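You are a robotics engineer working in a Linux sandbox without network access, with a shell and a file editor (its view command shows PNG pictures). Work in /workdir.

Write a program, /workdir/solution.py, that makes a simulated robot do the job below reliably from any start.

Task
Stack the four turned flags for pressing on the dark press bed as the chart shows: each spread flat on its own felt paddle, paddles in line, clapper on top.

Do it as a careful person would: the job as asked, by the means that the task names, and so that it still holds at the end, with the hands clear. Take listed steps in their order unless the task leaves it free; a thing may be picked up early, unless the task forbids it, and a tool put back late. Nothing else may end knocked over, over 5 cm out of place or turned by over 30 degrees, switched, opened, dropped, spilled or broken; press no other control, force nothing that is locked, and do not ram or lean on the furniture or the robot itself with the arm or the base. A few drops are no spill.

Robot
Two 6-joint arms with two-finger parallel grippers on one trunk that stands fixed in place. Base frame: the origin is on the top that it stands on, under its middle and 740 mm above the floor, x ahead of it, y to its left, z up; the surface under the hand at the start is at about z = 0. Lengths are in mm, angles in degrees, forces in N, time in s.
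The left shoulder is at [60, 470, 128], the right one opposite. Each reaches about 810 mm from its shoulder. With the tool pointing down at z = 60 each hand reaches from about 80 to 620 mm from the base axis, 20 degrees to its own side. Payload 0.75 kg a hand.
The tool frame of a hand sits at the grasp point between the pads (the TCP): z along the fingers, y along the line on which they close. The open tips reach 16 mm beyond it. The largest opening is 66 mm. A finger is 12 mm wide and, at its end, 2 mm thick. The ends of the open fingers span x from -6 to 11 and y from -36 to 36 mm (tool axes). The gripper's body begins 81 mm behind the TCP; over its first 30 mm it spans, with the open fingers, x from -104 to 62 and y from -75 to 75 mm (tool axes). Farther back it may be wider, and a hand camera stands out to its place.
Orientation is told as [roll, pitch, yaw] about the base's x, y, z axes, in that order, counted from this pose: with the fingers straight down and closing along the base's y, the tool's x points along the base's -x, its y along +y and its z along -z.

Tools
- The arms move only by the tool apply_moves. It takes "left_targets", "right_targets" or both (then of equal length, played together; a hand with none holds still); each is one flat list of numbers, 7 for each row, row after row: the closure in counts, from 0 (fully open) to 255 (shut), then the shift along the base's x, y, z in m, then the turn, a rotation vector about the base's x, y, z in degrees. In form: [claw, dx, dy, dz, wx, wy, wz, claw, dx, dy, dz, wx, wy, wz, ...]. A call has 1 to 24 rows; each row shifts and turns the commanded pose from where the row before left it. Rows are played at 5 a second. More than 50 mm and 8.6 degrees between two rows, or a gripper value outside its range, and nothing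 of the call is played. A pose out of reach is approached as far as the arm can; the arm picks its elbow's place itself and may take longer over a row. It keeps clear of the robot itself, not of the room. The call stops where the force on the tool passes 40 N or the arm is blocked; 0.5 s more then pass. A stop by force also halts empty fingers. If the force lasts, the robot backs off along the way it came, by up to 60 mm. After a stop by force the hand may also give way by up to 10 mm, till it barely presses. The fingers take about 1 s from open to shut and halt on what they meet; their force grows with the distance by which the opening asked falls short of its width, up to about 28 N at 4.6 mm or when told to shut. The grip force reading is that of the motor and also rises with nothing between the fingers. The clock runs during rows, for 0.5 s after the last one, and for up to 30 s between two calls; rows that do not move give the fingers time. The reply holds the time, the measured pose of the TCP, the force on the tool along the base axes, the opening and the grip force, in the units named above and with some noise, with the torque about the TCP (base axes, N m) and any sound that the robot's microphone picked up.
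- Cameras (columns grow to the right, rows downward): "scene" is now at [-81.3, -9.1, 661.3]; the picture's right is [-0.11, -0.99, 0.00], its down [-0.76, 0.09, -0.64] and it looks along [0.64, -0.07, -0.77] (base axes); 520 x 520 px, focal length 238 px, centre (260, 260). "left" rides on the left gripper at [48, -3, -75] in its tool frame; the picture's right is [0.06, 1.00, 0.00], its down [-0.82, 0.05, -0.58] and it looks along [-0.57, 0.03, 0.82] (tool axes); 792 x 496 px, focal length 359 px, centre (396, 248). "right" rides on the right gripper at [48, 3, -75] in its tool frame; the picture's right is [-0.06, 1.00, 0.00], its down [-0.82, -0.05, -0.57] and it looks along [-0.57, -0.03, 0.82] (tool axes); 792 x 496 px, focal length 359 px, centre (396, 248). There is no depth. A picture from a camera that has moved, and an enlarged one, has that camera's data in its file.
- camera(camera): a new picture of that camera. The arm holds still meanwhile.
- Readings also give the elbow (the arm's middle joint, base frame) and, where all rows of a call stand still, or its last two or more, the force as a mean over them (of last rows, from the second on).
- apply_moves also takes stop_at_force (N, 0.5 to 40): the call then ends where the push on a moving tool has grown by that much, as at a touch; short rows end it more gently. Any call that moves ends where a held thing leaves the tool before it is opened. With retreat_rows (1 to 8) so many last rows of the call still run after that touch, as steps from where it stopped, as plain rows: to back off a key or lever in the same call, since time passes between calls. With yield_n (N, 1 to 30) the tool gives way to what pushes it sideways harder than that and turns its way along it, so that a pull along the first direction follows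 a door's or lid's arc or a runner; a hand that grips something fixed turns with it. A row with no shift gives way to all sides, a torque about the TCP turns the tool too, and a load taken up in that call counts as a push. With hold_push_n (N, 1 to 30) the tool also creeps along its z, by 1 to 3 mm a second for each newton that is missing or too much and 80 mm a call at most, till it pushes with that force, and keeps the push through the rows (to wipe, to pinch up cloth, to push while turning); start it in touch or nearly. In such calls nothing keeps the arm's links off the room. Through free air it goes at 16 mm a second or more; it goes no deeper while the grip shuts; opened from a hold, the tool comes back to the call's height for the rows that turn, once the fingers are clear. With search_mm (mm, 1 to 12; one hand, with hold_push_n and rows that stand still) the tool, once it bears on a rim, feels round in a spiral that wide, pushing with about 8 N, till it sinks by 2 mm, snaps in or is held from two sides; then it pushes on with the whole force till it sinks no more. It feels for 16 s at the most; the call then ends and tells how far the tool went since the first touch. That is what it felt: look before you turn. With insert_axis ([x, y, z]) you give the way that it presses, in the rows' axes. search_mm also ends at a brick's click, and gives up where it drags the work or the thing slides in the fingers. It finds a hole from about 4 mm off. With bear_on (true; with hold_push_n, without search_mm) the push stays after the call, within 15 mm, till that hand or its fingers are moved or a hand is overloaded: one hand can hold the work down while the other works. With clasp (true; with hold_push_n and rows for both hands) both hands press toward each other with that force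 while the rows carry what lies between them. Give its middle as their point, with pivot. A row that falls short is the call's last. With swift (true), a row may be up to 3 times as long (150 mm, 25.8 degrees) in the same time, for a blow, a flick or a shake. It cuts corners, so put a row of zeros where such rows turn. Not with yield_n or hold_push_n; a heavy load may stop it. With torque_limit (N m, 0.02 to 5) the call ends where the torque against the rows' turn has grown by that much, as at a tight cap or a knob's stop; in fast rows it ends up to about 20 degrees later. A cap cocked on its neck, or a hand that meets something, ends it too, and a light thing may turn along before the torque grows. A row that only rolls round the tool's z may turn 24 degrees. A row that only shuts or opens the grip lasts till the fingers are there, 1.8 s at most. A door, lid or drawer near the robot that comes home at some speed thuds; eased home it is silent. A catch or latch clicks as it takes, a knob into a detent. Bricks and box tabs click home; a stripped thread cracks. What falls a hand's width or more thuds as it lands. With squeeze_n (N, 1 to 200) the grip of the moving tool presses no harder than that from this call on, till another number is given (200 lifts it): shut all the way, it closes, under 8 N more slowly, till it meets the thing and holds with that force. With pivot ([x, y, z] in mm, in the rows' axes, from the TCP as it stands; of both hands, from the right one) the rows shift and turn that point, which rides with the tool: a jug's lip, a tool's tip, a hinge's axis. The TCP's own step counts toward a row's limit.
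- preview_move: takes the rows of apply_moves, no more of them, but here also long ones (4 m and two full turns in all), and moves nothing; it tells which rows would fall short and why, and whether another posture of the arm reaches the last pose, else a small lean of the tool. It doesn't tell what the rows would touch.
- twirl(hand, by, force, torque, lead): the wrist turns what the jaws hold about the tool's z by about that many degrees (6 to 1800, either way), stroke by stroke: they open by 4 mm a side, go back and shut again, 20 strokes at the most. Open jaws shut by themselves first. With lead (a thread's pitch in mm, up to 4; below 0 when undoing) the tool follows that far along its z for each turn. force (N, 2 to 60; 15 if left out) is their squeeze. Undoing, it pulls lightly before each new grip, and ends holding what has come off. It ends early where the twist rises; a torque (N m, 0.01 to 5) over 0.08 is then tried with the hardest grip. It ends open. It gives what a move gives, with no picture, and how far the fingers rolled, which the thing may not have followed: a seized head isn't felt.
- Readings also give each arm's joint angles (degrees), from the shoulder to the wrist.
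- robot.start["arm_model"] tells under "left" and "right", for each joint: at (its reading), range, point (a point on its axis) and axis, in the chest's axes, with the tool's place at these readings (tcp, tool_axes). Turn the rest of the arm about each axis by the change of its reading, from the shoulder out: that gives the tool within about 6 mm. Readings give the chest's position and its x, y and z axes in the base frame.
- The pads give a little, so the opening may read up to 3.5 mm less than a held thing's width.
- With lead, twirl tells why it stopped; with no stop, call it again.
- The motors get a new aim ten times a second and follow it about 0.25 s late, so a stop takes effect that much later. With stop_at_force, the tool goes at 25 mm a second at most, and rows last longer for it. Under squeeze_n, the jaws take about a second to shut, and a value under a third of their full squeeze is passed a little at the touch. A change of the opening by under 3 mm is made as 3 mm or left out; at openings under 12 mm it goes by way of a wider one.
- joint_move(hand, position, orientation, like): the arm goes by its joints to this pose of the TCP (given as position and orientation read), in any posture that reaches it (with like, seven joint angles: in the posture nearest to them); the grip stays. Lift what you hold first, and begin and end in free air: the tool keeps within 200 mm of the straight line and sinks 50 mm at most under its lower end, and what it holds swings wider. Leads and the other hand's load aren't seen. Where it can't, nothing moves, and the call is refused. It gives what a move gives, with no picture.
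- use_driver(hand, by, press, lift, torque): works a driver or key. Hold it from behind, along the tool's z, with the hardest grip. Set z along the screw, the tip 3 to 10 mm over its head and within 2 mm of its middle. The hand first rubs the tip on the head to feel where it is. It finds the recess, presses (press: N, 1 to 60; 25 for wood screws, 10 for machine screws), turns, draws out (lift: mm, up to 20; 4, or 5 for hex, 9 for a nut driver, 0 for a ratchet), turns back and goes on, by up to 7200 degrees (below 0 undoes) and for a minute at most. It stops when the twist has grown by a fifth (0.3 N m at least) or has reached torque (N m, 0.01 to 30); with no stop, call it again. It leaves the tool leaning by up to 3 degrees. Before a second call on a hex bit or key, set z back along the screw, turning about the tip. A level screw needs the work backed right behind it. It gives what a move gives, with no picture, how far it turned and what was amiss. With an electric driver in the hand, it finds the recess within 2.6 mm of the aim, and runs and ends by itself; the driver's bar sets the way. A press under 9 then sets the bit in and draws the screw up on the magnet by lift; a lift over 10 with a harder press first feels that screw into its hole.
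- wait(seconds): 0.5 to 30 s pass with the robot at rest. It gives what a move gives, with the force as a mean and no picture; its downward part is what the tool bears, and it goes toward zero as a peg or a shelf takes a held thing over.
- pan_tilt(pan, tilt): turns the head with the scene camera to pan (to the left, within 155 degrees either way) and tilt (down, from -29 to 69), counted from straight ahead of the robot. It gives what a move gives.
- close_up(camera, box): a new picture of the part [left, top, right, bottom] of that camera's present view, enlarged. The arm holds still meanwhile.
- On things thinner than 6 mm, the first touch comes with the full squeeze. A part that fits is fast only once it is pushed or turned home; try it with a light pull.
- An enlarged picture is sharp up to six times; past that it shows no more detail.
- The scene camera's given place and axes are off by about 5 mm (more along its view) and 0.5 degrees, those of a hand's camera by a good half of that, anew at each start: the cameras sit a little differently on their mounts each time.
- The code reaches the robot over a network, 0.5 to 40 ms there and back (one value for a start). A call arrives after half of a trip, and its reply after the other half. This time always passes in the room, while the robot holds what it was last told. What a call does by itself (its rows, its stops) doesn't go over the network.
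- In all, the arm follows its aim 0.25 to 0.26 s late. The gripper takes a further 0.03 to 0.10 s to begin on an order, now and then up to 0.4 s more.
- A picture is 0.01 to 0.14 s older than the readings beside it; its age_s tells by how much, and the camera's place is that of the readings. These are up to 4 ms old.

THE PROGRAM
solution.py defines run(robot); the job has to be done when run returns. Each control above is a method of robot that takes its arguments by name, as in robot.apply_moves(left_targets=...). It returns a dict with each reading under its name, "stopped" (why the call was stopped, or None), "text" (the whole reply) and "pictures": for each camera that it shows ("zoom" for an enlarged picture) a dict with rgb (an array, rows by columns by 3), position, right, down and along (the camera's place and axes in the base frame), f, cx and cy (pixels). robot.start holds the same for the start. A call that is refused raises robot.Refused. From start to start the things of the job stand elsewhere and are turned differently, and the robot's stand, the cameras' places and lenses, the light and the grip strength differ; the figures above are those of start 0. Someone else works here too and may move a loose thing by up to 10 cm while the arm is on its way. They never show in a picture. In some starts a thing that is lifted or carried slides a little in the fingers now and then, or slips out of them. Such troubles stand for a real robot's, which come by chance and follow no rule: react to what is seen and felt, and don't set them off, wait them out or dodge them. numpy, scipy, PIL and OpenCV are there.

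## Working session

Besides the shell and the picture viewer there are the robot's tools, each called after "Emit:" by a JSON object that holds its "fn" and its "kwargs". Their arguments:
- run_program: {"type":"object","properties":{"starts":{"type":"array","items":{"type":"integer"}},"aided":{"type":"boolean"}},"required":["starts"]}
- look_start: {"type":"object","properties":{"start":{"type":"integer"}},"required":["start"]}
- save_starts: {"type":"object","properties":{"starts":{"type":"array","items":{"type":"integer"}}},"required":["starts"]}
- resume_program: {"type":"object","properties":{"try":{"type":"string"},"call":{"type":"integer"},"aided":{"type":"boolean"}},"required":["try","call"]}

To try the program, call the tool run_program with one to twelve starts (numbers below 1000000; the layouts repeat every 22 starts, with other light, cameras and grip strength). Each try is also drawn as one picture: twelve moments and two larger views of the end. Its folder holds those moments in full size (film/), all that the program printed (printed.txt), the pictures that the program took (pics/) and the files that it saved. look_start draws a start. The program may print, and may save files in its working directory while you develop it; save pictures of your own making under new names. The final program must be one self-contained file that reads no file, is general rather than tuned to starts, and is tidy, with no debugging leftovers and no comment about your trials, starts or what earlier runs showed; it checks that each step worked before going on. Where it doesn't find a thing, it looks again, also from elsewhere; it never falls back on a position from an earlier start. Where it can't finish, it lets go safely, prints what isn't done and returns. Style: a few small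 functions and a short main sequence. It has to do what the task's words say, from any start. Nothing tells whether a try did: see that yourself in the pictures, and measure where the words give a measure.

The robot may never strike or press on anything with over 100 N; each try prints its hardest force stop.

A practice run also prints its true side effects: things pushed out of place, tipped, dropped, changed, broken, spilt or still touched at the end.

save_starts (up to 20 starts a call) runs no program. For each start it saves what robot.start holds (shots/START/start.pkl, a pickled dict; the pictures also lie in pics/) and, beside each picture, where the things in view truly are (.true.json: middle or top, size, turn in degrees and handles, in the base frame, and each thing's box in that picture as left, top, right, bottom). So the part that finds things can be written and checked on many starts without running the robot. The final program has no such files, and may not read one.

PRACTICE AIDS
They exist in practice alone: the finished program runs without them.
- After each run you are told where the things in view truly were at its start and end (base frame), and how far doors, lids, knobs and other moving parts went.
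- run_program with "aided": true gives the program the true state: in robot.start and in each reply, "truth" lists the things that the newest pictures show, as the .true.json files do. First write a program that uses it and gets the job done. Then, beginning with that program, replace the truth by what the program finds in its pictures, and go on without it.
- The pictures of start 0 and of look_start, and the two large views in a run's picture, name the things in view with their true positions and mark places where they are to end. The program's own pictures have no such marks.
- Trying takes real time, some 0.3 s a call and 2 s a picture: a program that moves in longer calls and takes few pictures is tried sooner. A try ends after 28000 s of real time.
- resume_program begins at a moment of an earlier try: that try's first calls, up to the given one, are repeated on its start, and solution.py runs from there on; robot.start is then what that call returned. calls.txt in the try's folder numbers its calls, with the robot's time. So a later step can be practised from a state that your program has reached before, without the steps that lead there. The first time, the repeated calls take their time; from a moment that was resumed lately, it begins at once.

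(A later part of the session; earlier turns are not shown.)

```bash
cd /workdir && cat src/d_cell.py && cat tmp/sum.sh && cat tmp/gl.py
```

```text
# ---------------------------------------------------------------- knowing where things are

WORK_AREA = (90, 550, -640, 600)    # least and greatest x, least and greatest y
SCENE_DOUBT = spread(4, 4, 6, 0.5, 0.5, 0.3)
IN_HAND = spread(1, 0.4, 0.8, 0.3, 2, 0.4)
HOVER = 75
# Where to begin a fit of the hand's pose: added doubt, and errors of the three wrist joints.
WRIST_GUESSES = [(0, 0, 0, 0), (0.25, 0, 0, 0), *sorted(product([0.5], (0, -3, 3, -6, 6), (0, -2, 2), (0, -3, 3)), key=norm)]
# Poses that are easily mistaken for each other.
OTHER_CORNER = pose(33.3, 38, yaw=111) @ pose(-33.3, 38)
ALIKE = {"paddle": [pose(), pose(yaw=180)], "clapper": [pose(), pose(yaw=90)], "bed": [pose()],
         "board": [pose(y=y) for y in range(-16, 17, 8)],
         **dict.fromkeys(CHART_ORDER, [pose(), OTHER_CORNER, inv(OTHER_CORNER)])}
# A flag's print: its two hues and its brightness against the table's, and the spread of its brightness.
PRINTS = dict(deer=(-0.1, -0.11, -0.18, 0.41), holly=(0.72, 1.5, -0.37, 0.08),
              star=(-0.27, -0.17, 0.13, 0.05), forest=(-0.27, -0.31, -0.38, 0.65))
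# Hand poses from which to look for what the scene camera doesn't show.
LOOKOUTS = [("right", pose(370, -500, 130, 90)), ("right", pose(260, -500, 130, 90)), ("right", pose(200, -330, 220)),
            ("right", pose(200, -60, 220)), ("left", pose(200, 170, 220)), ("left", pose(300, 400, 220))]


def has_print(view, flag, things):
    """Whether the view shows this flag's own print inside its outline."""
    inner = apply(flag.pose, np.vstack([flag.shape.rim * part for part in (0.3, 0.5, 0.6, 0.7, 0.8, 0.85)]))
    outer = apply(flag.pose, np.vstack([points + 4 * normal for points, normal in flag.shape.lines]))
    inner, outer = (points[view.shows(points + (0, 0, 1), things)] for points in (inner, outer))
    if min(len(inner), len(outer)) < 6:
        return False
    table = np.median(sample(view.colours, view.project(outer)) - ground(things, outer, flag.place[2] - 7)[1], 0)
    colours = sample(view.colours, view.project(inner)) - table
    seen = (*np.median(colours, 0), np.ptp(np.percentile(colours[:, 2], (20, 90))))
    unlike = {name: norm(np.subtract(expected, seen)) for name, expected in PRINTS.items()}
    return min(unlike, key=unlike.get) == flag.kind and unlike[flag.kind] < (0.8 if flag.kind == "holly" else 0.27)


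def laid_length(view, flag, paddle):
    """How far from base to tip the flag covers the felt of the paddle."""
    points = grid(raised(paddle.pose, 11.5), 63, 40, 1)
    colours, shown = sample(view.colours, view.project(points)), view.shows(points, [])
    x, y, _ = np.moveaxis(apply(inv(flag.pose), points), -1, 0)
    felt = np.median(colours[shown & (abs(y) > 0.38 * x + 32)], 0)
    labels = patches(shown & (norm(colours - felt, axis=2) > 0.15))
    return np.ptp(x[labels == np.bincount(labels[labels > 0], minlength=1).argmax()])


def levelled(thing, things, eye, limit):
    """The thing's pose, laid flat on what is below it if it is well supported and tilts less than the limit."""
    heights = ground(things, apply(thing.pose, [*product((-8, 8), (-8, 8), [0])]), thing.place[2] - 3)[0]
    if not thing.shape.boxes or np.ptp(heights) > 1 or tilt(thing.pose) > limit or abs(thing.place[2] - heights[0]) > 10:
        return thing.pose
    ray = thing.place - eye
    return pose(*thing.place + ray * (heights[0] - thing.place[2]) / ray[2], heading(thing.pose))


def plausible(view, thing, things, height):
    """Whether enough of the thing's outline is seen, in its own colours and on some support."""
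    least, share = (200, 0.4) if thing.kind == "board" else (20 if thing.shape.give == 1 else 36, 0.65)
    if thing.matched < max(least, share * thing.shown):
        return False
    if thing.kind in PRINTS:
        return abs(ground(things, thing.place, height - 7)[0] - height) < 4 and has_print(view, thing, things)
    return -15 < ground(things, thing.place)[0] - height < 8


def find(view, things, kind, height, area=WORK_AREA, count=1, camera_doubt=STEADY, shape=None, apart=45):
    """Up to `count` things of a kind that the view shows in the area at about this height, apart from known ones."""
    found, carrier = [], view.carrier
    for start in candidates(view, things, shape or SHAPES[kind], height, area, count + 2):
        tries = [Thing(kind, start @ other, shape) for other in ALIKE[kind]]
        for thing in tries:
            thing.pose = fit(view, things + found + [thing], {thing: own_slack(thing)}, camera_doubt)[2][thing]
            view.carrier = carrier
        thing = max(tries, key=lambda one: 3 * one.matched - one.shown)
        taken = any(norm(other.place - thing.place) < apart for other in things + found if other.kind == kind)
        if not taken and plausible(view, thing, things, height):
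            thing.pose = levelled(thing, things, view.eye, 6)
            found.append(thing)
    return sorted(found, key=weakness)[:count]


def weakness(thing):
    return thing.shown - 2 * thing.matched


def around(place, radius):
    return place[0] - radius, place[0] + radius, place[1] - radius, place[1] + radius


def own_slack(thing):
    """The doubt about a thing that is looked for; only the bed and the paddles show their tilt well."""
    return FREE if thing.kind in ("bed", "paddle") else FLAT


def usual_slack(thing):
    return KNOWN if tilt(thing.pose) < 0.8 else FREE / 4


class Cell:
    """The robot, and what it knows of the things in front of it."""

    def __init__(self, robot):
        self.robot, self.right, self.left = robot, Arm(robot, "right"), Arm(robot, "left")
        self.board = self.bed = self.scene_camera = self.tiles = self.last_view = None
        self.stack = []    # what has been put on the bed for good, lowest first
        self.loose = []
        self.pinched, self.bed_pushed, self.put_aside = set(), 0, 0

    @property
    def things(self):
        return [thing for thing in (self.board, self.bed) if thing] + self.stack + self.loose

    def besides(self, thing):
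        return [other for other in self.things if other is not thing]

    @property
    def top(self):
        """The uppermost rigid part of the stack."""
        return [thing for thing in (self.bed, *self.stack) if thing.shape.boxes][-1]

    @property
    def heap(self):
        """The rigid things that lie loose on the stack."""
        return [thing for thing in self.loose if thing.shape.boxes and thing.place[2] > self.top.place[2] + 6
                and self.top.distance(thing.place)[0] < 30]

    def riders(self, thing):
        """The flags that lie on a paddle."""
        return [flag for flag in self.things if flag.kind in PRINTS and thing.kind == "paddle"
                and (abs(apply(inv(thing.pose), flag.place) - (0, 0, 12)) < (67, 50, 7)).all()]

    def put(self, thing, origin, goal):
        """Note that a thing has been moved, with any flag on it."""
        thing.pose = origin
        riders = self.riders(thing)
        for flag in riders:
            on_felt = inv(origin) @ flag.pose
            flag.pose = goal @ pose(*on_felt[:2, 3], 10.7, heading(on_felt))
        thing.pose = goal
        self.loose += [one for one in self.stack if one in (thing, *riders)]
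        self.stack = [one for one in self.stack if one not in self.loose]

    def juts_out(self):
        """Whether the last picture shows felt or light wood beside the stack, where the bed should be bare."""
        if len(self.stack) < 3:
            return False
        view, points = self.last_view, grid(raised(self.bed.pose, 24), 86, 86, 2)
        shown = view.shows(points, [Thing(thing.kind, thing.pose, ROOMY_PADDLE) if thing.kind == "paddle" else thing
                                    for thing in self.besides(self.bed)])
        if not shown.any():
            return False
        colours = sample(view.colours, view.project(points))
        colours = colours - np.median(colours[shown], 0) + COLOURS["bed"]
        unlike = [norm(colours - COLOURS[name], axis=2) for name in ("bed", "felt", "wood")]
        return np.count_nonzero(patches(shown & (np.argmin(unlike, 0) > 0))) > 90

    def overview(self):
        """The work area as the scene camera sees it past the parked arms, joined from three enlarged pictures."""
        self.park(self.left)
        self.park(self.right)
        if self.tiles is None:
            self.robot.pan_tilt(pan=0, tilt=58)
            picture = self.robot.camera(camera="scene")["pictures"]["scene"]
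            self.scene_camera = camera_pose(picture)
            pixels = View(picture, self.scene_camera, np.eye(4)).project([*product((140, 530), (-610, 590), [0])])
            size = int(max(np.ptp(pixels, axis=0) / (3, 1))) + 1
            left, top = ((pixels.min(0) + pixels.max(0)) / 2 - (1.5 * size, size / 2)).astype(int).tolist()
            self.tiles = [[left + k * size, top, left + (k + 1) * size, top + size] for k in range(3)]
        tiles = [self.robot.close_up(camera="scene", box=box)["pictures"]["zoom"] for box in self.tiles]
        rgb = tiles[0]["rgb"] * 1.0
        for tile in tiles[1:]:
            rgb = np.hstack([rgb, tile["rgb"] * np.median((rgb[:, -1] + 1) / (tile["rgb"][:, 0] + 1.0), 0)])
        self.last_view = View({**tiles[0], "rgb": rgb}, self.scene_camera, np.eye(4))
        return self.last_view

    def survey(self):
        """Find everything anew with the scene camera."""
        view, first = self.overview(), self.board is None
        self.loose = [thing for thing in self.heap if self.in_place(view, thing)]
        if first or not self.in_place(view, self.board, 4):
            self.find_board(view, SCENE_DOUBT if first else STEADY)
        self.find_bed(view)
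        stack, heap, upset = list(self.stack), list(self.loose), self.juts_out()
        while self.stack and not (self.in_place(view, self.stack[-1]) and self.in_place(view, self.top)):
            gone = self.stack.pop()
            self.loose += find(view, self.things, gone.kind, gone.place[2], around(gone.place, 160), shape=gone.shape, apart=20)
        self.find_all(view)
        if self.stack != stack and self.missing("paddle") and not upset:    # a poor view doesn't disprove the stack
            self.stack, self.loose = stack, heap
            self.find_all(view)
        if first:
            slacks = {thing: usual_slack(thing) / 4 + spread(7, 7, 0, 0, 0, 1) for thing in self.things}
            self.adopt(fit(view, self.things, slacks, SCENE_DOUBT)[2])
            self.scene_camera = view.carrier

    def find_board(self, view, camera_doubt):
        """Find the board, and by its known size correct the scene camera's given pose."""
        for board in find(view, [], "board", 0, camera_doubt=camera_doubt):
            board.pose = fit(view, [board], {board: spread(15, 15, 0.1, 0.03, 0.03, 4)}, camera_doubt)[2][board]
            self.board = board
        if self.board is None:
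            raise Trouble("the board is not to be seen")

    def in_place(self, view, thing, within=12):
        seen = fit(view, self.things, {thing: FLAT})[2][thing]
        return (thing.shown < 12 or thing.confirmed and norm(between(thing.pose, seen)) < within
                or self.lies_creased(view, thing))

    def lies_creased(self, view, thing):
        """Whether a pinched flag, whose outline can't be trusted, shows its print where it is expected."""
        return thing.kind in self.pinched and has_print(view, thing, self.besides(thing))

    def find_bed(self, view):
        """Find the bed, and carry the stack along if the bed has moved."""
        if self.stack and self.in_place(view, self.bed):
            return
        beds = find(view, [self.board] + self.stack, "bed", 12)
        if not beds:
            raise Trouble("the press bed is not to be seen")
        now, self.bed = beds[0].pose, self.bed or beds[0]
        now = now @ pose(yaw=90 * round(wrapped(heading(self.bed.pose) - heading(now)) / 90))
        for thing in self.stack:
            thing.pose = now @ inv(self.bed.pose) @ thing.pose
        self.bed.pose = now

    def missing(self, kind):
        return (4 if kind == "paddle" else 1) - sum(thing.kind == kind for thing in self.things)

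    def find_all(self, view):
        for kind in ("paddle", "clapper", *CHART_ORDER):
            self.find_loose(view, kind)

    def find_loose(self, view, kind, area=WORK_AREA):
        """Find what is missing of a kind: on the board, on the table, or on top of something else."""
        bases = [thing for thing in dict.fromkeys((self.top, self.bed, *self.loose)) if thing.kind in ("bed", "paddle")]
        if kind == "clapper":    # its outline would also fit the bare bed, or a paddle on the board
            bases = [thing for thing in bases if thing.place[2] > 30]
        levels = [(12, area), (0, area)] + [
            (base.place[2] + base.shape.boxes[0][3] - 2 * (kind in PRINTS), around(base.place, 130)) for base in bases]
        shape, count, found = CREASED[kind] if kind in self.pinched else None, self.missing(kind), []
        for height, where in levels:
            if sum(thing.matched > 0.75 * thing.shown for thing in found) < count:
                found += find(view, self.things + found, kind, height, where, count, shape=shape)
        self.loose += sorted(found, key=weakness)[:count]

    def seek(self, kind):
        """The loose things of a kind; the hands look for them if none is known."""
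        for side, lookout in (*LOOKOUTS, (None, None)):
            if known := [thing for thing in self.loose if thing.kind == kind]:
                return known
            if side:
                self.travel(arm := getattr(self, side), lookout)
                self.find_loose(self.look(arm), kind, around(apply(lookout, (100, 0, 0)), 220))
        raise Trouble(f"no {kind} is to be seen")

    def adopt(self, poses):
        """Take over fitted poses; what lay flat keeps its height."""
        for thing, seen in poses.items():
            if thing.confirmed:
                thing.pose = seen if tilt(thing.pose) > 0.8 else pose(*seen[:2, 3], thing.place[2], heading(seen))

    def landmarks(self, arm):
        """What a hand can go by: neither its load, nor flags shrunk by a pinch, nor covered paddles."""
        things = self.besides(arm.load)
        covered = [thing for thing in self.stack if ground(things, thing.place)[0] > thing.place[2] + 20]
        return [thing for thing in things if thing.kind not in self.pinched and thing not in covered]

    def align(self, arm, view, slacks, landmarks):
        """Correct the arm's pose by a view; if that fits badly, try with more doubt and with the wrist bent."""
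        error, doubt, shares = arm.error, arm.doubt, {}

        def attempt(more_doubt, *bend):
            arm.error, arm.doubt = error + np.pad(bend, (3, 6)), doubt + more_doubt * arm.first_doubt
            view.carrier = arm.pose
            correction, remaining, poses = fit(view, self.things, slacks, arm.pose_doubt)
            arm.learn(correction, remaining)
            matched, shown = np.sum([(thing.matched, thing.shown) for thing in landmarks], 0)
            return matched / max(shown, 80) if any(bend) else (matched + 18) / (shown + 18), poses

        for guess in WRIST_GUESSES:
            shares[guess], poses = attempt(*guess)
            if shares[guess] > (0.8 if any(guess[1:]) or not error.any() else 0.48):
                return poses
        share, poses = attempt(*max(shares, key=shares.get))
        if share < 0.55:
            arm.error, arm.doubt = error, doubt
            raise Trouble(f"the {arm.side} hand's picture doesn't show things where they were")
        return poses

    def look(self, arm, target=None):
        """Take a picture with the hand; correct by it the poses of the arm and of the things near it."""
        view = self.last_view = arm.view()
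        if arm.load:
            self.see_load(arm, view)
        slacks = {thing: FLAT if thing is self.top else usual_slack(thing) for thing in self.landmarks(arm)}
        others = [thing for thing in slacks if thing is not target]
        if target in slacks:
            slacks[target] = own_slack(target)
        poses = self.align(arm, view, slacks, others)
        self.adopt({thing: poses[thing] for thing in others[1:] if norm(thing.place - arm.pose[:3, 3]) < 220})
        if target and target not in slacks:
            poses = fit(view, self.things, {target: FLAT})[2]
        if target and target.confirmed and target.shape.boxes:
            target.pose = poses[target]
        elif target:
            self.adopt({target: poses[target]})
        return view

    def see_load(self, arm, view):
        """Measure by its felt how a paddle sits between the pads, which let it slide and swing but not twist."""
        load, axes = arm.load, arm.pose[:3, :3]
        load.pose = arm.pose @ inv(arm.grip)
        if load.kind != "paddle":
            return
        felt = Thing("felt", arm.pose @ inv(arm.first_grip))
        lever = felt.place - apply(arm.pose, (0, 0, -16))
        effect = np.block([[axes, np.radians(np.cross(axes.T, lever)).T], [0 * axes, axes]])
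        for scale in (1, 12):
            seen = fit(view, [felt], {felt: scale * effect @ IN_HAND @ effect.T})[2][felt]
            load.matched, load.shown = felt.matched, felt.shown
            if felt.matched >= 0.55 * felt.shown:
                load.pose, arm.grip = seen, inv(seen) @ arm.pose
                return
        raise Trouble("the paddle has slipped in the fingers")

    def locate(self, arm, thing):
        """Bring a thing's pose up to date with the hand's camera; returns how far it changed."""
        before, others = thing.pose, self.besides(thing)
        view = self.look(arm, thing)
        doubtful = not thing.confirmed or thing.kind in PRINTS and thing.matched < 0.8 * thing.shown
        if doubtful and not self.lies_creased(view, thing):
            found = find(view, others, thing.kind, thing.place[2], around(thing.place, 125), shape=thing.shape)
            if found and (not thing.confirmed or found[0].matched > thing.matched + 5):
                thing.pose = found[0].pose
            elif not thing.confirmed:
                raise Trouble(f"the {thing.kind} is not where it was")
        thing.pose = levelled(thing, others, view.eye, 2.5)
        return norm(between(before, thing.pose))

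    def height_along(self, start, end, width, but=None):
        """The highest thing within some width of a straight way."""
        return ground(self.besides(but), np.linspace(start[:3, 3], end[:3, 3], 30), margin=width)[0].max()

    def travel(self, arm, hand):
        """Take the empty hand to a pose, over whatever stands on the way and with the other arm clear."""
        if hand[1, 3] * arm.pivots[1, 1] < 400 * 470:
            self.park(self.left if arm is self.right else self.right)
        here = arm.pose
        if norm(between(here, hand)[[0, 1, 5]]) > 20:
            safe = self.height_along(here, hand, 70) + 45
            for end in (here, hand):
                if end[2, 3] < safe - 5:
                    arm.move(raised(end, safe - end[2, 3]))
        if arm.line(arm.joints, hand) is None:
            arm.move(pose(360, (here[1, 3] + hand[1, 3]) / 2, 200))
        arm.move(hand)

    def park(self, arm):
        rest = pose(340, np.sign(arm.pivots[1, 1]) * 450, 290)
        if norm(between(arm.pose, rest)) > 40:
            self.travel(arm, rest)

    def approach(self, arm, thing, grip):
        """Bring the open hand close over a grip on the thing; False if the thing turns out to have moved."""
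        for height, allowed in ((HOVER, 20), (25, 8)):
            self.travel(arm, thing.pose @ grip @ pose(z=height))
            arm.fingers(WIDEST)
            if self.locate(arm, thing) > allowed:
                return False
        return True


#!/bin/bash
# brief account of runs
for d in /workdir/runs/$1*; do echo "== $(basename $d)"; grep -E "xx|!!|Error|slide |pat_|shift|smooth|clear_" $d/dev.txt | grep -v "xx add_layer\|xx move_flag\|xx move_rigid" | uniq -f2 | cut -c1-${2:-120} | head -${3:-30}; grep -E "VAR|length" $d/dev.txt | uniq | awk '{printf "%s ", ($3=="VAR")?"|"$5" "$4:$5}'; echo; grep DONE $d/dev.txt | tail -1; grep END $d/dev.txt; done
import sys,glob,re,numpy as np
for d in sorted(sum([glob.glob(f'/workdir/runs/{p}*') for p in sys.argv[1:]],[])):
    out=[]; cur=None
    for l in open(d+'/dev.txt'):
        w=l.split()
        if len(w)<4: continue
        if w[2]=='move_flag': cur=[w[4][0],'P' if float(w[7].split('|')[0])>20 else '','?','?']
        elif w[2]=='smooth': cur=[w[3][0],'S','','']; skip=2
        elif cur and w[2]=='press': cur[3]='%.0f'%float(w[-1][:-1])
        elif cur and w[2]=='hold': cur[2]=w[4]
        elif cur and w[2]=='RES' and cur[2]!='?':
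            if cur[1]=='S' and skip: skip-=1; continue
            C=np.array(eval(l[l.index('[['):l.index(']]')+2]),float); m=(C[0]+C[1])/2
            out.append('%s%s g%s F%s %.0f(%.0f)'%(*cur,np.linalg.norm(m-C[2]),m[0])); cur=None
    print(d[15:].replace('_start',':'),' | '.join(out))
```

Emit:
{"fn": "run_program", "kwargs": {"starts": [46,49,50,52,53,54,55,56], "aided": true}}

```text
start 46: the program ran to its end; ended at 434 s after 338 calls; force stops 0; side effects: none; picture: runs/051_start46/film.png
truly, at the start (base frame, mm): felt paddle middle [210.0, -53.0, 19.0], turned 84.0 degrees; felt paddle middle [281.0, 72.0, 19.0], turned -91.0 degrees; felt paddle middle [258.0, 206.0, 19.0], turned -77.0 degrees; felt paddle middle [218.0, 374.0, 19.0], turned -81.0 degrees; turned deer flag middle [394.0, -505.0, 1.0], its own corners [[420.0, -543.0, 1.0], [420.0, -467.0, 1.0], [320.0, -505.0, 1.0], [320.0, -505.0, 1.0]], 100% lying open; turned holly flag middle [267.0, -396.0, 1.0], its own corners [[291.0, -435.0, 1.0], [294.0, -360.0, 1.0], [194.0, -393.0, 0.0], [194.0, -393.0, 0.0]], 100% lying open; turned star flag middle [395.0, -394.0, 1.0], its own corners [[422.0, -432.0, 1.0], [421.0, -356.0, 1.0], [322.0, -394.0, 0.0], [322.0, -394.0, 0.0]], 100% lying open; turned forest flag middle [259.0, -521.0, 1.0], its own corners [[272.0, -564.0, 1.0], [296.0, -493.0, 1.0], [189.0, -499.0, 0.0], [189.0, -499.0, 0.0]], 100% lying open; wooden clapper middle [445.0, 4.0, 40.0], turned -1.0 degrees; dark press bed middle [326.0, -260.0, 24.0], turned 49.0 degrees
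truly, at the end (base frame, mm): felt paddle middle [322.0, -253.0, 43.0], turned -131.0 degrees; felt paddle middle [321.0, -252.0, 56.0], turned -131.0 degrees; felt paddle middle [320.0, -249.0, 69.0], turned -130.0 degrees; felt paddle middle [322.0, -247.0, 82.0], turned -131.0 degrees; wooden clapper middle [339.0, -258.0, 117.0], turned 49.0 degrees; dark press bed middle [326.0, -260.0, 24.0], turned 49.0 degrees
Looking again: the fingers didn't get hold of the paddle
Looking again: the right arm fell short of [203.   6.  98.]
Looking again: the right arm was stopped: stopped in row 7 (right hand): the held thing left the tool; the commanded pose is now the measured one
The stack is complete.

start 49: the program ran to its end; ended at 481 s after 395 calls; force stops 0; side effects: none; picture: runs/051_start49/film.png
truly, at the start (base frame, mm): felt paddle middle [283.0, -87.0, 19.0], turned -111.0 degrees; felt paddle middle [286.0, 65.0, 19.0], turned -90.0 degrees; felt paddle middle [287.0, 195.0, 19.0], turned -90.0 degrees; felt paddle middle [287.0, 325.0, 19.0], turned -90.0 degrees; turned deer flag middle [394.0, -505.0, 1.0], its own corners [[420.0, -543.0, 1.0], [420.0, -467.0, 1.0], [320.0, -505.0, 1.0], [320.0, -505.0, 1.0]], 100% lying open; turned holly flag middle [267.0, -396.0, 1.0], its own corners [[291.0, -435.0, 1.0], [294.0, -360.0, 1.0], [193.0, -393.0, 0.0], [193.0, -393.0, 0.0]], 100% lying open; turned star flag middle [395.0, -394.0, 1.0], its own corners [[422.0, -432.0, 1.0], [420.0, -356.0, 1.0], [322.0, -394.0, 0.0], [322.0, -394.0, 0.0]], 100% lying open; turned forest flag middle [259.0, -521.0, 1.0], its own corners [[272.0, -565.0, 1.0], [295.0, -493.0, 1.0], [189.0, -500.0, 0.0], [189.0, -500.0, 0.0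]], 100% lying open; wooden clapper middle [451.0, 56.0, 40.0], turned -101.0 degrees; dark press bed middle [311.0, -313.0, 23.0], turned -87.0 degrees; blue project board middle [346.0, 29.0, 6.0], turned -90.0 degrees; pressing chart middle [625.0, 50.0, 133.0], turned -90.0 degrees
truly, at the end (base frame, mm): felt paddle middle [306.0, -288.0, 42.0], turned -90.0 degrees; felt paddle middle [306.0, -289.0, 55.0], turned -91.0 degrees; felt paddle middle [305.0, -290.0, 68.0], turned -91.0 degrees; felt paddle middle [304.0, -289.0, 81.0], turned -91.0 degrees; wooden clapper middle [323.0, -291.0, 116.0], turned 89.0 degrees; dark press bed middle [314.0, -283.0, 23.0], turned -90.0 degrees
The stack is complete.

start 50: the program ran to its end; ended at 400 s after 315 calls; force stops 0; side effects: none; picture: runs/051_start50/film.png
truly, at the start (base frame, mm): felt paddle middle [276.0, -53.0, 19.0], turned -90.0 degrees; felt paddle middle [277.0, 77.0, 19.0], turned -90.0 degrees; felt paddle middle [251.0, 212.0, 19.0], turned -99.0 degrees; felt paddle middle [283.0, 382.0, 19.0], turned -10.0 degrees; turned deer flag middle [394.0, -505.0, 1.0], its own corners [[420.0, -543.0, 1.0], [420.0, -467.0, 1.0], [320.0, -505.0, 1.0], [320.0, -505.0, 1.0]], 100% lying open; turned holly flag middle [267.0, -396.0, 1.0], its own corners [[291.0, -435.0, 1.0], [294.0, -360.0, 1.0], [194.0, -393.0, 0.0], [194.0, -393.0, 0.0]], 100% lying open; turned star flag middle [395.0, -394.0, 1.0], its own corners [[422.0, -432.0, 1.0], [421.0, -356.0, 1.0], [322.0, -394.0, 0.0], [322.0, -394.0, 0.0]], 100% lying open; turned forest flag middle [259.0, -521.0, 1.0], its own corners [[272.0, -564.0, 1.0], [296.0, -493.0, 1.0], [189.0, -499.0, 0.0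], [189.0, -499.0, 0.0]], 100% lying open; wooden clapper middle [441.0, 12.0, 40.0], turned 0.0 degrees; dark press bed middle [321.0, -282.0, 24.0], turned 159.0 degrees; blue project board middle [337.0, 42.0, 6.0], turned -90.0 degrees; pressing chart middle [624.0, 35.0, 133.0], turned -91.0 degrees
truly, at the end (base frame, mm): felt paddle middle [326.0, -245.0, 43.0], turned -112.0 degrees; felt paddle middle [326.0, -243.0, 56.0], turned -112.0 degrees; felt paddle middle [326.0, -241.0, 69.0], turned -112.0 degrees; felt paddle middle [327.0, -239.0, 82.0], turned -112.0 degrees; turned forest flag middle [364.0, -254.0, 88.0], its own corners [[375.0, -298.0, 88.0], [402.0, -228.0, 88.0], [296.0, -228.0, 88.0], [296.0, -228.0, 88.0]], 100% lying open; wooden clapper middle [358.0, -251.0, 117.0], turned 69.0 degrees; dark press bed middle [333.0, -248.0, 24.0], turned 158.0 degrees
Looking again: the clapper is not where it was
The stack is complete.

start 52: the program ran to its end; ended at 379 s after 307 calls; force stops 0; side effects: none; picture: runs/051_start52/film.png
truly, at the start (base frame, mm): felt paddle middle [283.0, -28.0, 19.0], turned -91.0 degrees; felt paddle middle [285.0, 102.0, 19.0], turned -91.0 degrees; felt paddle middle [285.0, 256.0, 19.0], turned 100.0 degrees; felt paddle middle [217.0, 442.0, 19.0], turned 166.0 degrees; turned deer flag middle [394.0, -505.0, 1.0], its own corners [[420.0, -543.0, 1.0], [420.0, -467.0, 1.0], [320.0, -505.0, 1.0], [320.0, -505.0, 1.0]], 100% lying open; turned holly flag middle [267.0, -396.0, 1.0], its own corners [[291.0, -435.0, 1.0], [294.0, -360.0, 1.0], [194.0, -393.0, 0.0], [194.0, -393.0, 0.0]], 100% lying open; turned star flag middle [395.0, -394.0, 1.0], its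 own corners [[422.0, -432.0, 1.0], [421.0, -356.0, 1.0], [322.0, -394.0, 0.0], [322.0, -394.0, 0.0]], 100% lying open; turned forest flag middle [259.0, -521.0, 1.0], its own corners [[272.0, -564.0, 1.0], [296.0, -493.0, 1.0], [189.0, -499.0, 0.0], [189.0, -499.0, 0.0]], 100% lying open; wooden clapper middle [449.0, 35.0, 40.0], turned -1.0 degrees; dark press bed middle [325.0, -221.0, 24.0], turned -11.0 degrees; blue project board middle [345.0, 66.0, 6.0], turned -91.0 degrees
truly, at the end (base frame, mm): felt paddle middle [315.0, -220.0, 43.0], turned -101.0 degrees; felt paddle middle [314.0, -221.0, 56.0], turned -102.0 degrees; felt paddle middle [313.0, -221.0, 69.0], turned -102.0 degrees; felt paddle middle [311.0, -220.0, 82.0], turned -102.0 degrees; turned star flag middle [359.0, -229.0, 75.0], its own corners [[377.0, -272.0, 75.0], [393.0, -198.0, 75.0], [289.0, -213.0, 75.0], [289.0, -213.0, 75.0]], 100% lying open; turned forest flag middle [357.0, -231.0, 88.0], its own corners [[374.0, -273.0, 88.0], [392.0, -200.0, 88.0], [286.0, -215.0, 88.0], [286.0, -215.0, 88.0]], 100% lying open; wooden clapper middle [331.0, -221.0, 117.0], turned 78.0 degrees; dark press bed middle [325.0, -221.0, 24.0], turned -11.0 degrees; blue project board middle [345.0, 66.0, 6.0], turned -91.0 degrees; pressing chart middle [625.0, 50.0, 133.0], turned -90.0 degrees
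Looking again: the right arm can't reach [ 395. -243.  240.]
Looking again: the right arm can't reach [ 395. -243.  240.]
Looking again: the right arm can't reach [ 395. -243.  240.]
Looking again: the right arm can't reach [ 395. -243.  240.]
Looking again: the right arm can't reach [ 395. -243.  240.]
Looking again: the right arm can't reach [ 395. -243.  240.]
Looking again: the right arm can't reach [ 395. -243.  240.]
Looking again: the right arm can't reach [ 395. -243.  240.]
The stack is complete.

start 53: the program ran to its end; ended at 380 s after 300 calls; force stops 0; side effects: none; picture: runs/051_start53/film.png
truly, at the start (base frame, mm): felt paddle middle [288.0, -34.0, 19.0], turned -90.0 degrees; felt paddle middle [287.0, 96.0, 19.0], turned -90.0 degrees; felt paddle middle [286.0, 226.0, 19.0], turned -90.0 degrees; felt paddle middle [277.0, 405.0, 19.0], turned -150.0 degrees; turned deer flag middle [394.0, -505.0, 1.0], its own corners [[420.0, -543.0, 1.0], [420.0, -467.0, 1.0], [320.0, -505.0, 1.0], [320.0, -505.0, 1.0]], 100% lying open; turned holly flag middle [267.0, -396.0, 1.0], its own corners [[291.0, -435.0, 1.0], [294.0, -360.0, 1.0], [193.0, -393.0, 0.0], [193.0, -393.0, 0.0]], 100% lying open; turned star flag middle [395.0, -394.0, 1.0], its own corners [[422.0, -432.0, 1.0], [420.0, -356.0, 1.0], [322.0, -394.0, 0.0], [322.0, -394.0, 0.0]], 100% lying open; turned forest flag middle [259.0, -521.0, 1.0], its own corners [[272.0, -565.0, 1.0], [295.0, -493.0, 1.0], [189.0, -500.0, 0.0], [189.0, -500.0, 0.0]], 100% lying open; wooden clapper middle [452.0, 32.0, 40.0], turned 0.0 degrees; dark press bed middle [321.0, -222.0, 24.0], turned 11.0 degrees; blue project board middle [347.0, 61.0, 6.0], turned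 -90.0 degrees; pressing chart middle [625.0, 50.0, 133.0], turned -90.0 degrees
truly, at the end (base frame, mm): felt paddle middle [313.0, -224.0, 43.0], turned -79.0 degrees; felt paddle middle [312.0, -225.0, 56.0], turned -79.0 degrees; felt paddle middle [310.0, -225.0, 69.0], turned -79.0 degrees; felt paddle middle [309.0, -225.0, 82.0], turned -78.0 degrees; wooden clapper middle [323.0, -220.0, 117.0], turned -77.0 degrees; dark press bed middle [321.0, -222.0, 24.0], turned 11.0 degrees
Looking again: the clapper is not where it was
The stack is complete.

start 54: the program ran to its end; ended at 397 s after 323 calls; force stops 0; side effects: none; picture: runs/051_start54/film.png
truly, at the start (base frame, mm): felt paddle middle [284.0, -30.0, 19.0], turned -90.0 degrees; felt paddle middle [285.0, 100.0, 19.0], turned -90.0 degrees; felt paddle middle [286.0, 230.0, 19.0], turned -90.0 degrees; felt paddle middle [308.0, 439.0, 19.0], turned 73.0 degrees; turned deer flag middle [394.0, -505.0, 1.0], its own corners [[420.0, -543.0, 1.0], [420.0, -467.0, 1.0], [320.0, -505.0, 1.0], [320.0, -505.0, 1.0]], 100% lying open; turned holly flag middle [267.0, -396.0, 1.0], its own corners [[291.0, -435.0, 1.0], [294.0, -360.0, 1.0], [194.0, -393.0, 0.0], [194.0, -393.0, 0.0]], 100% lying open; turned star flag middle [395.0, -394.0, 1.0], its own corners [[422.0, -432.0, 1.0], [421.0, -356.0, 1.0], [322.0, -394.0, 0.0], [322.0, -394.0, 0.0]], 100% lying open; turned forest flag middle [259.0, -521.0, 1.0], its own corners [[272.0, -564.0, 1.0], [296.0, -493.0, 1.0], [189.0, -499.0, 0.0], [189.0, -499.0, 0.0]], 100% lying open; wooden clapper middle [442.0, 154.0, 40.0], turned 171.0 degrees; dark press bed middle [357.0, -235.0, 24.0], turned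 -106.0 degrees; blue project board middle [345.0, 64.0, 6.0], turned -90.0 degrees; pressing chart middle [624.0, 53.0, 133.0], turned -91.0 degrees
truly, at the end (base frame, mm): felt paddle middle [350.0, -233.0, 43.0], turned -106.0 degrees; felt paddle middle [350.0, -233.0, 56.0], turned -106.0 degrees; felt paddle middle [348.0, -232.0, 69.0], turned -106.0 degrees; felt paddle middle [346.0, -231.0, 82.0], turned -106.0 degrees; wooden clapper middle [362.0, -235.0, 117.0], turned 74.0 degrees; dark press bed middle [357.0, -235.0, 24.0], turned -106.0 degrees
The stack is complete.

start 55: the program ran to its end; ended at 396 s after 324 calls; force stops 0; side effects: none; picture: runs/051_start55/film.png
truly, at the start (base frame, mm): felt paddle middle [282.0, -35.0, 19.0], turned -90.0 degrees; felt paddle middle [281.0, 95.0, 19.0], turned -90.0 degrees; felt paddle middle [280.0, 225.0, 19.0], turned -90.0 degrees; felt paddle middle [266.0, 403.0, 19.0], turned 99.0 degrees; turned deer flag middle [394.0, -505.0, 1.0], its own corners [[420.0, -543.0, 1.0], [420.0, -467.0, 1.0], [320.0, -505.0, 1.0], [320.0, -505.0, 1.0]], 100% lying open; turned holly flag middle [267.0, -396.0, 1.0], its own corners [[291.0, -435.0, 1.0], [294.0, -360.0, 1.0], [193.0, -393.0, 0.0], [193.0, -393.0, 0.0]], 100% lying open; turned star flag middle [395.0, -394.0, 1.0], its own corners [[422.0, -432.0, 1.0], [420.0, -356.0, 1.0], [322.0, -394.0, 0.0], [322.0, -394.0, 0.0]], 100% lying open; turned forest flag middle [259.0, -521.0, 1.0], its own corners [[272.0, -565.0, 1.0], [295.0, -493.0, 1.0], [189.0, -500.0, 0.0], [189.0, -500.0, 0.0]], 100% lying open; wooden clapper middle [444.0, 132.0, 40.0], turned -2.0 degrees; dark press bed middle [319.0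, -247.0, 24.0], turned -101.0 degrees; blue project board middle [341.0, 60.0, 6.0], turned -90.0 degrees; pressing chart middle [625.0, 95.0, 133.0], turned -92.0 degrees
truly, at the end (base frame, mm): felt paddle middle [311.0, -245.0, 43.0], turned -101.0 degrees; felt paddle middle [310.0, -244.0, 56.0], turned -101.0 degrees; felt paddle middle [310.0, -243.0, 69.0], turned -101.0 degrees; felt paddle middle [310.0, -241.0, 82.0], turned -101.0 degrees; turned forest flag middle [362.0, -253.0, 88.0], its own corners [[374.0, -296.0, 88.0], [400.0, -226.0, 88.0], [294.0, -231.0, 88.0], [294.0, -231.0, 88.0]], 100% lying open; wooden clapper middle [331.0, -245.0, 117.0], turned -101.0 degrees; dark press bed middle [319.0, -247.0, 24.0], turned -101.0 degrees
The stack is complete.

start 56: the program ran to its end; ended at 393 s after 332 calls; force stops 0; side effects: none; picture: runs/051_start56/film.png
truly, at the start (base frame, mm): felt paddle middle [278.0, -59.0, 19.0], turned -89.0 degrees; felt paddle middle [275.0, 71.0, 19.0], turned -89.0 degrees; felt paddle middle [273.0, 201.0, 19.0], turned -89.0 degrees; felt paddle middle [245.0, 357.0, 19.0], turned -55.0 degrees; turned deer flag middle [394.0, -505.0, 1.0], its own corners [[420.0, -543.0, 1.0], [420.0, -467.0, 1.0], [320.0, -505.0, 1.0], [320.0, -505.0, 1.0]], 100% lying open; turned holly flag middle [267.0, -396.0, 1.0], its own corners [[291.0, -435.0, 1.0], [294.0, -360.0, 1.0], [194.0, -393.0, 0.0], [194.0, -393.0, 0.0]], 100% lying open; turned star flag middle [395.0, -394.0, 1.0], its own corners [[422.0, -432.0, 1.0], [421.0, -356.0, 1.0], [322.0, -394.0, 0.0], [322.0, -394.0, 0.0]], 100% lying open; turned forest flag middle [259.0, -521.0, 1.0], its own corners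 [[272.0, -564.0, 1.0], [296.0, -493.0, 1.0], [189.0, -499.0, 0.0], [189.0, -499.0, 0.0]], 100% lying open; wooden clapper middle [433.0, 92.0, 40.0], turned 85.0 degrees; dark press bed middle [312.0, -238.0, 24.0], turned -89.0 degrees
truly, at the end (base frame, mm): felt paddle middle [302.0, -242.0, 43.0], turned -89.0 degrees; felt paddle middle [302.0, -244.0, 56.0], turned -89.0 degrees; felt paddle middle [302.0, -242.0, 69.0], turned -89.0 degrees; felt paddle middle [301.0, -241.0, 82.0], turned -88.0 degrees; wooden clapper middle [317.0, -242.0, 117.0], turned -88.0 degrees; dark press bed middle [312.0, -238.0, 24.0], turned -89.0 degrees
The stack is complete.
```

```bash
cd /workdir && tmp/sum.sh 051 130 14; python3 tmp/gl.py 051; cat src/c_arm.py
```

```text
== 051_start46
142 t177   xx take_hold the fingers didn't get hold of the paddle
144 t180   xx move the right arm fell short of [203.   6.  98.]
197 t255 slide left paddle (228 386 12|9 t0.0) grip (30 0 27|0 t0.0) to (260 386 12|9 t0.0)
247 t317 !! stopped in row 7 (right hand): the held thing left the tool; the commanded pose is now the measured one None
247 t317   xx follow the right arm was stopped: stopped in row 7 (right hand): the held thing left the tool; the commanded pose is
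247 t317   xx move the right arm was stopped: stopped in row 7 (right hand): the held thing left the tool; the commanded pose is n
92 89 90 82 
331 t424 DONE clapper 9
338 t433 END p[-1  0 13  0] p[-4  2 26  1] p[-4  5 39  0] c[ -2   7  53 180] deer? holly? star? forest?
== 051_start49
21 t44 shift_bed 42 (311 -284 12|-1 t0.0)
172 t227 slide right star (386 -395 -0|0 t0.0) grip (18 -25 16|60 t0.0) to (365 -431 -0|0 t0.0)
188 t245 slide right star (384 -395 0|2 t0.0) grip (18 -25 16|60 t0.0) to (363 -431 0|2 t0.0)
204 t262 slide right star (384 -396 0|0 t0.0) grip (18 -25 16|60 t0.0) to (363 -432 0|0 t0.0)
88 94 92 93 
389 t477 DONE clapper 9
395 t480 END p[ 0 -1 13 -1] p[-1 -2 26 -1] p[-2 -1 39 -1] c[ -1  -3  53 179] deer? holly? star? forest?
== 051_start50
21 t40 shift_bed 42 (332 -247 12|-22 t0.0)
274 t354   xx locate the clapper is not where it was
83 94 93 92 
308 t391 DONE clapper 9
315 t399 END p[-1  2 13  0] p[-1  4 26  0] p[-1  6 39  0] c[  14    6   53 -179] deer? holly? star? forest[[49, -37, 13], [47, 38, 13], [-51, -1, 13]] 1.0
== 051_start52
306 t379   xx follow the right arm can't reach [ 395. -243.  240.]
306 t379   xx move the right arm can't reach [ 395. -243.  240.]
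306 t379   xx follow the right arm can't reach [ 395. -243.  240.]
306 t379   xx move the right arm can't reach [ 395. -243.  240.]
306 t379   xx follow the right arm can't reach [ 395. -243.  240.]
306 t379   xx move the right arm can't reach [ 395. -243.  240.]
306 t379   xx follow the right arm can't reach [ 395. -243.  240.]
306 t379   xx move the right arm can't reach [ 395. -243.  240.]
306 t379   xx follow the right arm can't reach [ 395. -243.  240.]
306 t379   xx move the right arm can't reach [ 395. -243.  240.]
306 t379   xx follow the right arm can't reach [ 395. -243.  240.]
306 t379   xx move the right arm can't reach [ 395. -243.  240.]
306 t379   xx follow the right arm can't reach [ 395. -243.  240.]
306 t379   xx move the right arm can't reach [ 395. -243.  240.]
91 83 88 90 
306 t379 DONE clapper 9
307 t379 END p[-1 -1 13 -1] p[-2 -2 26 -1] p[-4 -1 39 -1] c[ -2   2  53 179] deer? holly? star[[55, -37, 13], [55, 39, 13], [-43, 3, 13]] 1.0 forest[[55, -39, 13], [57, 36, 13], [-43, 0, 13]] 1.0
== 051_start53
287 t342   xx locate the clapper is not where it was
91 93 90 91 
294 t376 DONE clapper 9
300 t380 END p[-1 -1 13  0] p[-3  0 26  0] p[-4  0 39  1] c[-7  2 53  2] deer? holly? star? forest?
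== 051_start54
90 91 80 91 
317 t392 DONE clapper 9
323 t396 END p[ 0  0 13  0] p[-2  0 26  0] p[-4  1 39  0] c[ -6   1  53 180] deer? holly? star? forest?
== 051_start55
88 93 91 84 
318 t392 DONE clapper 9
324 t396 END p[-1  1 13  0] p[-1  2 26  0] p[-2  4 39  0] c[ 2  4 53  0] deer? holly? star? forest?
== 051_start56
80 87 93 91 
326 t388 DONE clapper 9
332 t392 END p[ 0 -2 13  0] p[ 0  0 26  0] p[-1  1 39  1] c[-3  0 53  1] deer? holly? star? forest?
51:46 d g2.3 F9 93(48) | h g8.5 F7 89(46) | s g7.6 F8 95(54) | f g7.7 F9 86(46)
51:49 d g2.3 F8 90(46) | h g2.6 F8 92(44) | s g2.9 F9 93(42) | f g2.6 F9 94(44)
51:50 d g6.7 F8 87(61) | h g2.9 F10 96(49) | s g2.9 F9 94(48) | f g3.2 F11 96(47)
51:52 d g6.4 F8 94(52) | h g8.6 F9 84(56) | s g8.0 F8 93(52) | f g7.7 F9 93(55)
51:53 d g2.2 F10 90(50) | h g7.6 F9 93(46) | s g7.6 F9 92(49) | f g6.1 F11 93(49)
51:54 d g7.8 F9 94(49) | h g7.8 F8 94(50) | s g6.4 F9 83(42) | f g6.6 F11 92(50)
51:55 d g2.6 F8 87(46) | h g2.9 F9 92(46) | s g2.6 F8 93(49) | f g7.0 F9 84(52)
51:56 d g8.0 F8 83(44) | h g3.5 F9 88(46) | s g2.4 F9 92(50) | f g8.0 F8 94(52)
# ---------------------------------------------------------------- arms

JOINTS = [0, 1, 3, 4, 5, 6]                           # the joints that move, of the seven read
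SAG = np.array([0, 1.0, 0.35, 0, 0, 0])               # how far gravity draws each past its aim
PLAY = np.array([0.12, 0.8, 0.4, 0.15, 0.18, 0.12])   # how far friction holds each back
JOINT_DOUBT = np.array([0.5, 0.6, 0.6, 2, 1.2, 3])    # how far a joint may be from its reading
DRIFT = np.array([3, 3, 2.5, 0.35, 0.35, 0.35])       # what that leaves unexplained, per 300 mm
ELBOW_ROOM = 513                                      # beyond this y an elbow is too near the side wall
WIDEST = 66
TIPS = pose(z=16)                                     # the hand, seen from between its fingertips
FINGER = np.array([*product((-6, 5), (0, 3), [-16]), *product((-21, 22), (5.5, 38), [42])])
RACK = np.array([*product((-25, 28), (7, 60), (43, 60))])
BODY = np.array([*product((-62, 20, 104), (-75, 0, 75), [81]), *product((-70, -40), (-20, 20), [60])])


def moving_parts(gap):
    """The corners of both fingers and of the racks that carry them."""
    return np.array([(part + (0, gap / 2, 0)) * (1, side, 1) for part in (FINGER, RACK) for side in (-1, 1)])


def fingertip_error(picture, mount):
    """How far from their given place the open fingertips appear to the hand's camera."""
    view, brightness = View(picture, np.eye(4), mount), cv2.GaussianBlur(picture["rgb"], (0, 0), 0.8).max(2)
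    corners, rays = np.array([[-6, -33, -16], [-6, 33, -16]]), []
    for side, (column, row) in zip((-1, 1), view.project(corners).astype(int) - (45, 35)):
        window = brightness[row:row + 95, column:column + 90]
        dark = np.uint8(window < min(0.45 * np.percentile(window, 85), 75))
        labels = cv2.connectedComponents(cv2.morphologyEx(dark, cv2.MORPH_OPEN, np.ones((2, 2))))[1]
        rows, columns = np.nonzero(labels == np.bincount(labels[labels > 0], minlength=1).argmax())
        tip = (rows + side * columns / 2).argmin()
        rays.append(mount[:3, :3] @ [*((column + columns[tip], row + rows[tip]) - view.centre) / view.focus, 1])
    depths = np.linalg.lstsq(np.c_[-rays[0], rays[1]], corners[1] - corners[0], rcond=None)[0]
    return mount[:3, 3] + depths @ rays / 2 - corners.mean(0)


class Arm:
    """One arm: its kinematics, moves that allow for friction, and its true pose as seen."""

    def __init__(self, robot, side):
        self.robot, self.side = robot, side
        model, chest = robot.start["arm_model"][side], robot.start["chest position"]
        self.home, self.limits, self.axes, self.pivots = (
            np.array(model[key], float)[JOINTS] for key in ("at", "range", "axis", "point"))
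        self.axes /= norm(self.axes, axis=1)[:, None]
        self.pivots += chest
        self.at_home = self.read_pose(robot.start)
        self.mount = inv(self.at_home) @ camera_pose(robot.start["pictures"][side])
        self.tip_errors = [fingertip_error(robot.start["pictures"][side], self.mount)]
        self.no_go = []                        # poses of which it has fallen short
        self.load = self.origin = None         # what it holds, and where that lay
        self.grip = self.first_grip = None     # the hand's pose on the load, now and when taken
        self.opening, self.way = WIDEST, np.array([0, 1, 1, 0, 0, 0])
        self.error = np.zeros(12)    # of each joint, then of the hand as a twist
        self.doubt = self.first_doubt = spread(*JOINT_DOUBT, 5, 5, 5, 0.4, 0.4, 0.4)
        self.read(robot.start)
        self.forget_aim()

    def read_pose(self, reply):
        roll, pitch, yaw = reply[self.side + "_orientation"]
        return pose(*reply[self.side + "_position"], yaw, pitch, roll)

    def read(self, reply):
        self.joints = np.array(reply[self.side + "_joint angles"])[JOINTS]
        self.gap, self.squeeze = reply[self.side + "_finger_gap"], reply[self.side + "_finger_force"]
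        self.support = reply[self.side + "_contact_force"][2]
        self.refine(self.read_pose(reply))

    def refine(self, hand):
        joints = self.solve(hand, self.joints)
        if abs(joints - self.joints).max() < 2:
            self.joints = joints

    @property
    def holding(self):
        return self.gap > 0.9 and self.squeeze > 1.2

    def forward(self, joints):
        """The hand's pose at these joint angles, and its twist for one degree of each."""
        chain, axes, pivots = np.eye(4), [], []
        for axis, pivot, angle in zip(self.axes, self.pivots, joints - self.home):
            axes.append(chain[:3, :3] @ axis)
            pivots.append(apply(chain, pivot))
            turn = rotation(axis * angle)
            chain = chain @ frame(pivot - turn @ pivot, turn)
        hand = chain @ self.at_home
        return hand, np.c_[np.radians(np.cross(axes, hand[:3, 3] - pivots)), axes].T

    def elbow(self, joints):
        waist, shoulder = (rotation(axis * angle) for axis, angle in zip(self.axes, (joints - self.home)[:2]))
        return self.pivots[1] + waist @ shoulder @ (self.pivots[2] - self.pivots[1])

    def solve(self, hand, joints):
        for _ in range(15):
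            now, jacobian = self.forward(joints)
            step = np.linalg.lstsq(jacobian, between(now, hand), rcond=None)[0]
            joints = joints + np.clip(step, -25, 25)
            if abs(step).max() < 0.01:
                return joints
        return np.full(6, np.nan)

    def pose_at(self, joints):
        """Where the hand truly is at these readings, going by what its camera has seen."""
        return nudged(self.forward(joints + self.error[:6])[0], self.error[6:])

    @property
    def pose(self):
        return self.pose_at(self.joints)

    def joints_for(self, hand, margin=(1, 1, 4, 1, 1, 1)):
        """The readings at which the hand truly has this pose, or None if it is out of reach."""
        x, y, z = apply(hand, (0, 0, 200)) - self.pivots[1]
        if norm((x, y, z)) > 630:
            return None
        bearing = np.degrees(np.arctan2(y, x))
        waist, roll = self.axes[0, 2] * np.array([bearing, wrapped(bearing - heading(hand))])
        joints = self.solve(nudged(hand, -self.error[6:]), np.array([waist, 15, 80, 0, 85, roll])) - self.error[:6]
        joints[5] = wrapped(joints[5])
        inside = (joints > self.limits[:, 0] + margin) & (joints < self.limits[:, 1] - margin)
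        return joints if inside.all() else None

    def view(self):
        picture = self.robot.camera(camera=self.side)["pictures"][self.side]
        self.refine(camera_pose(picture) @ inv(self.mount))
        if self.gap > WIDEST - 1:
            self.tip_errors.append(fingertip_error(picture, self.mount))
        errors = [error for error in self.tip_errors if norm(error) < 16] or [np.zeros(3)]
        view = View(picture, self.pose, pose(*-np.median(errors, 0)) @ self.mount)
        for part in moving_parts(self.gap):
            view.mask(apply(self.pose, part))
        return view

    @property
    def error_effect(self):
        return np.c_[self.forward(self.joints)[1], np.eye(6)]

    @property
    def pose_doubt(self):
        return self.error_effect @ self.doubt @ self.error_effect.T

    def learn(self, correction, remaining):
        """Put a correction of the hand's pose down to errors of the joints (a Kalman step)."""
        gain = self.doubt @ self.error_effect.T @ inv(self.pose_doubt)
        self.doubt = self.doubt - gain @ (self.pose_doubt - remaining) @ gain.T
        self.error = self.error + gain @ correction

    def forget_aim(self):
        """Estimate the commanded joints anew, after the robot has changed them by itself."""
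        self.aim = self.joints - SAG + PLAY * self.way

    def play(self, twists, **options):
        """Play rows of shifts and turns; a stop is trouble."""
        rows = [[round(255 * (1 - self.opening / WIDEST)), *twist[:3] / 1000, *twist[3:]] for twist in twists]
        for first in range(0, len(rows), 24):
            targets = {self.side + "_targets": np.ravel(rows[first:first + 24]).tolist()}
            reply = self.robot.apply_moves(**targets, **options)
            self.read(reply)
            if reply["stopped"]:
                self.forget_aim()
                raise Trouble(f"the {self.side} arm was stopped: {reply['stopped']}")

    def line(self, start, hand, stride=30, pivot=(0, 0, 0)):
        """Joint angles that take a point of the hand along a straight line, gently at both ends.

        The hand turns about the vertical, so that a level load stays level.
        """
        goal = self.joints_for(hand)
        if goal is None:
            return None
        first, last = (self.forward(joints)[0] @ pose(*pivot) for joints in (start, goal))
        by_joints = self.axes[0, 2] * ((goal - start)[0] - (goal - start)[5])
        turn = by_joints + wrapped(heading(last) - heading(first) - by_joints)
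        shift, lean = np.split(between(first, frame(last[:3, 3], rotation((0, 0, -turn)) @ last[:3, :3])), 2)
        count, path = int(max(norm(shift) / stride, norm([turn, *lean / 2]) / 5.5)) + 1, [start]
        for part in (1 - np.cos(np.linspace(0, np.pi, count + 1)[1:])) / 2:
            axes = rotation((0, 0, part * turn)) @ rotation(part * lean) @ first[:3, :3]
            path.append(self.solve(frame(first[:3, 3] + part * shift - axes @ pivot, axes), path[-1]))
            inside = (path[-1] > self.limits[:, 0] - 1) & (path[-1] < self.limits[:, 1] + 1)
            if not inside.all() or self.elbow(path[-1])[1] > max(ELBOW_ROOM, self.elbow(start)[1] + 2):
                return None
        return path[1:]

    def follow(self, hand, stride, pivot=(0, 0, 0), **options):
        """Play a line to the pose, each joint aimed past its friction; returns the joints' miss."""
        path = self.line(self.joints, hand, stride, pivot)
        if path is None:
            raise Trouble(f"the {self.side} arm can't reach {hand[:3, 3].round()}")
        twists, last = [], self.joints
        for joints in path:
            moving = abs(joints - last) > 0.12
            self.way, last = np.where(moving, np.sign(joints - last), self.way), np.where(moving, joints, last)
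            aim = np.where(moving, joints - SAG + PLAY * self.way, self.aim)
            twist, self.aim = between(self.forward(self.aim)[0], self.forward(aim)[0]), aim
            parts = int(max(norm(twist[:3]) / 49, norm(twist[3:]) / 8.5)) + 1
            twists += [twist / parts] * parts
        travelled = sum(norm(twist[:3]) / 300 + norm(twist[3:]) / 90 for twist in twists)
        self.doubt = self.doubt + travelled * spread(*np.zeros(6), *DRIFT)
        self.play(twists, **options)
        return self.joints - path[-1]

    def move(self, hand, stride=30, within=12, pivot=(0, 0, 0)):
        """Go straight to the pose, and correct what is left down to about `within` mm."""
        for bearable in (35, 20, 20, 20):
            lag = self.follow(hand, stride, pivot)
            self.aim = self.aim + 0.6 * lag.clip(-1.5, 1.5)
            miss = between(self.pose, hand)
            miss = max(norm(miss[:3]), 2.5 * norm(miss[3:]))
            if miss > bearable:
                self.forget_aim()
                self.no_go.append(hand)
                raise Trouble(f"the {self.side} arm fell short of {hand[:3, 3].round()}")
            if miss < within:
                return

    def touch_down(self, hand, force):
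        """Sink onto a pose in short steps until something bears the hand, then push steadily."""
        self.move(raised(hand, 11), 8, within=1.5)
        free = min(self.support, 5)
        for height in range(6, -11, -2):
            self.follow(raised(hand, height), 4)
            if self.support > max(free, 3) + 3:
                break
        self.press(force, 4)

    def press(self, force, rows, **options):
        """Hold a steady push on what is below."""
        before = self.pose
        self.play([np.zeros(6)] * rows, hold_push_n=force, insert_axis=[0, 0, -1], **options)
        self.aim = self.solve(raised(self.forward(self.aim)[0], (self.pose - before)[2, 3]), self.aim)

    def fingers(self, opening):
        if opening != self.opening:
            self.opening = opening
            self.play([np.zeros(6)], squeeze_n=200)
```

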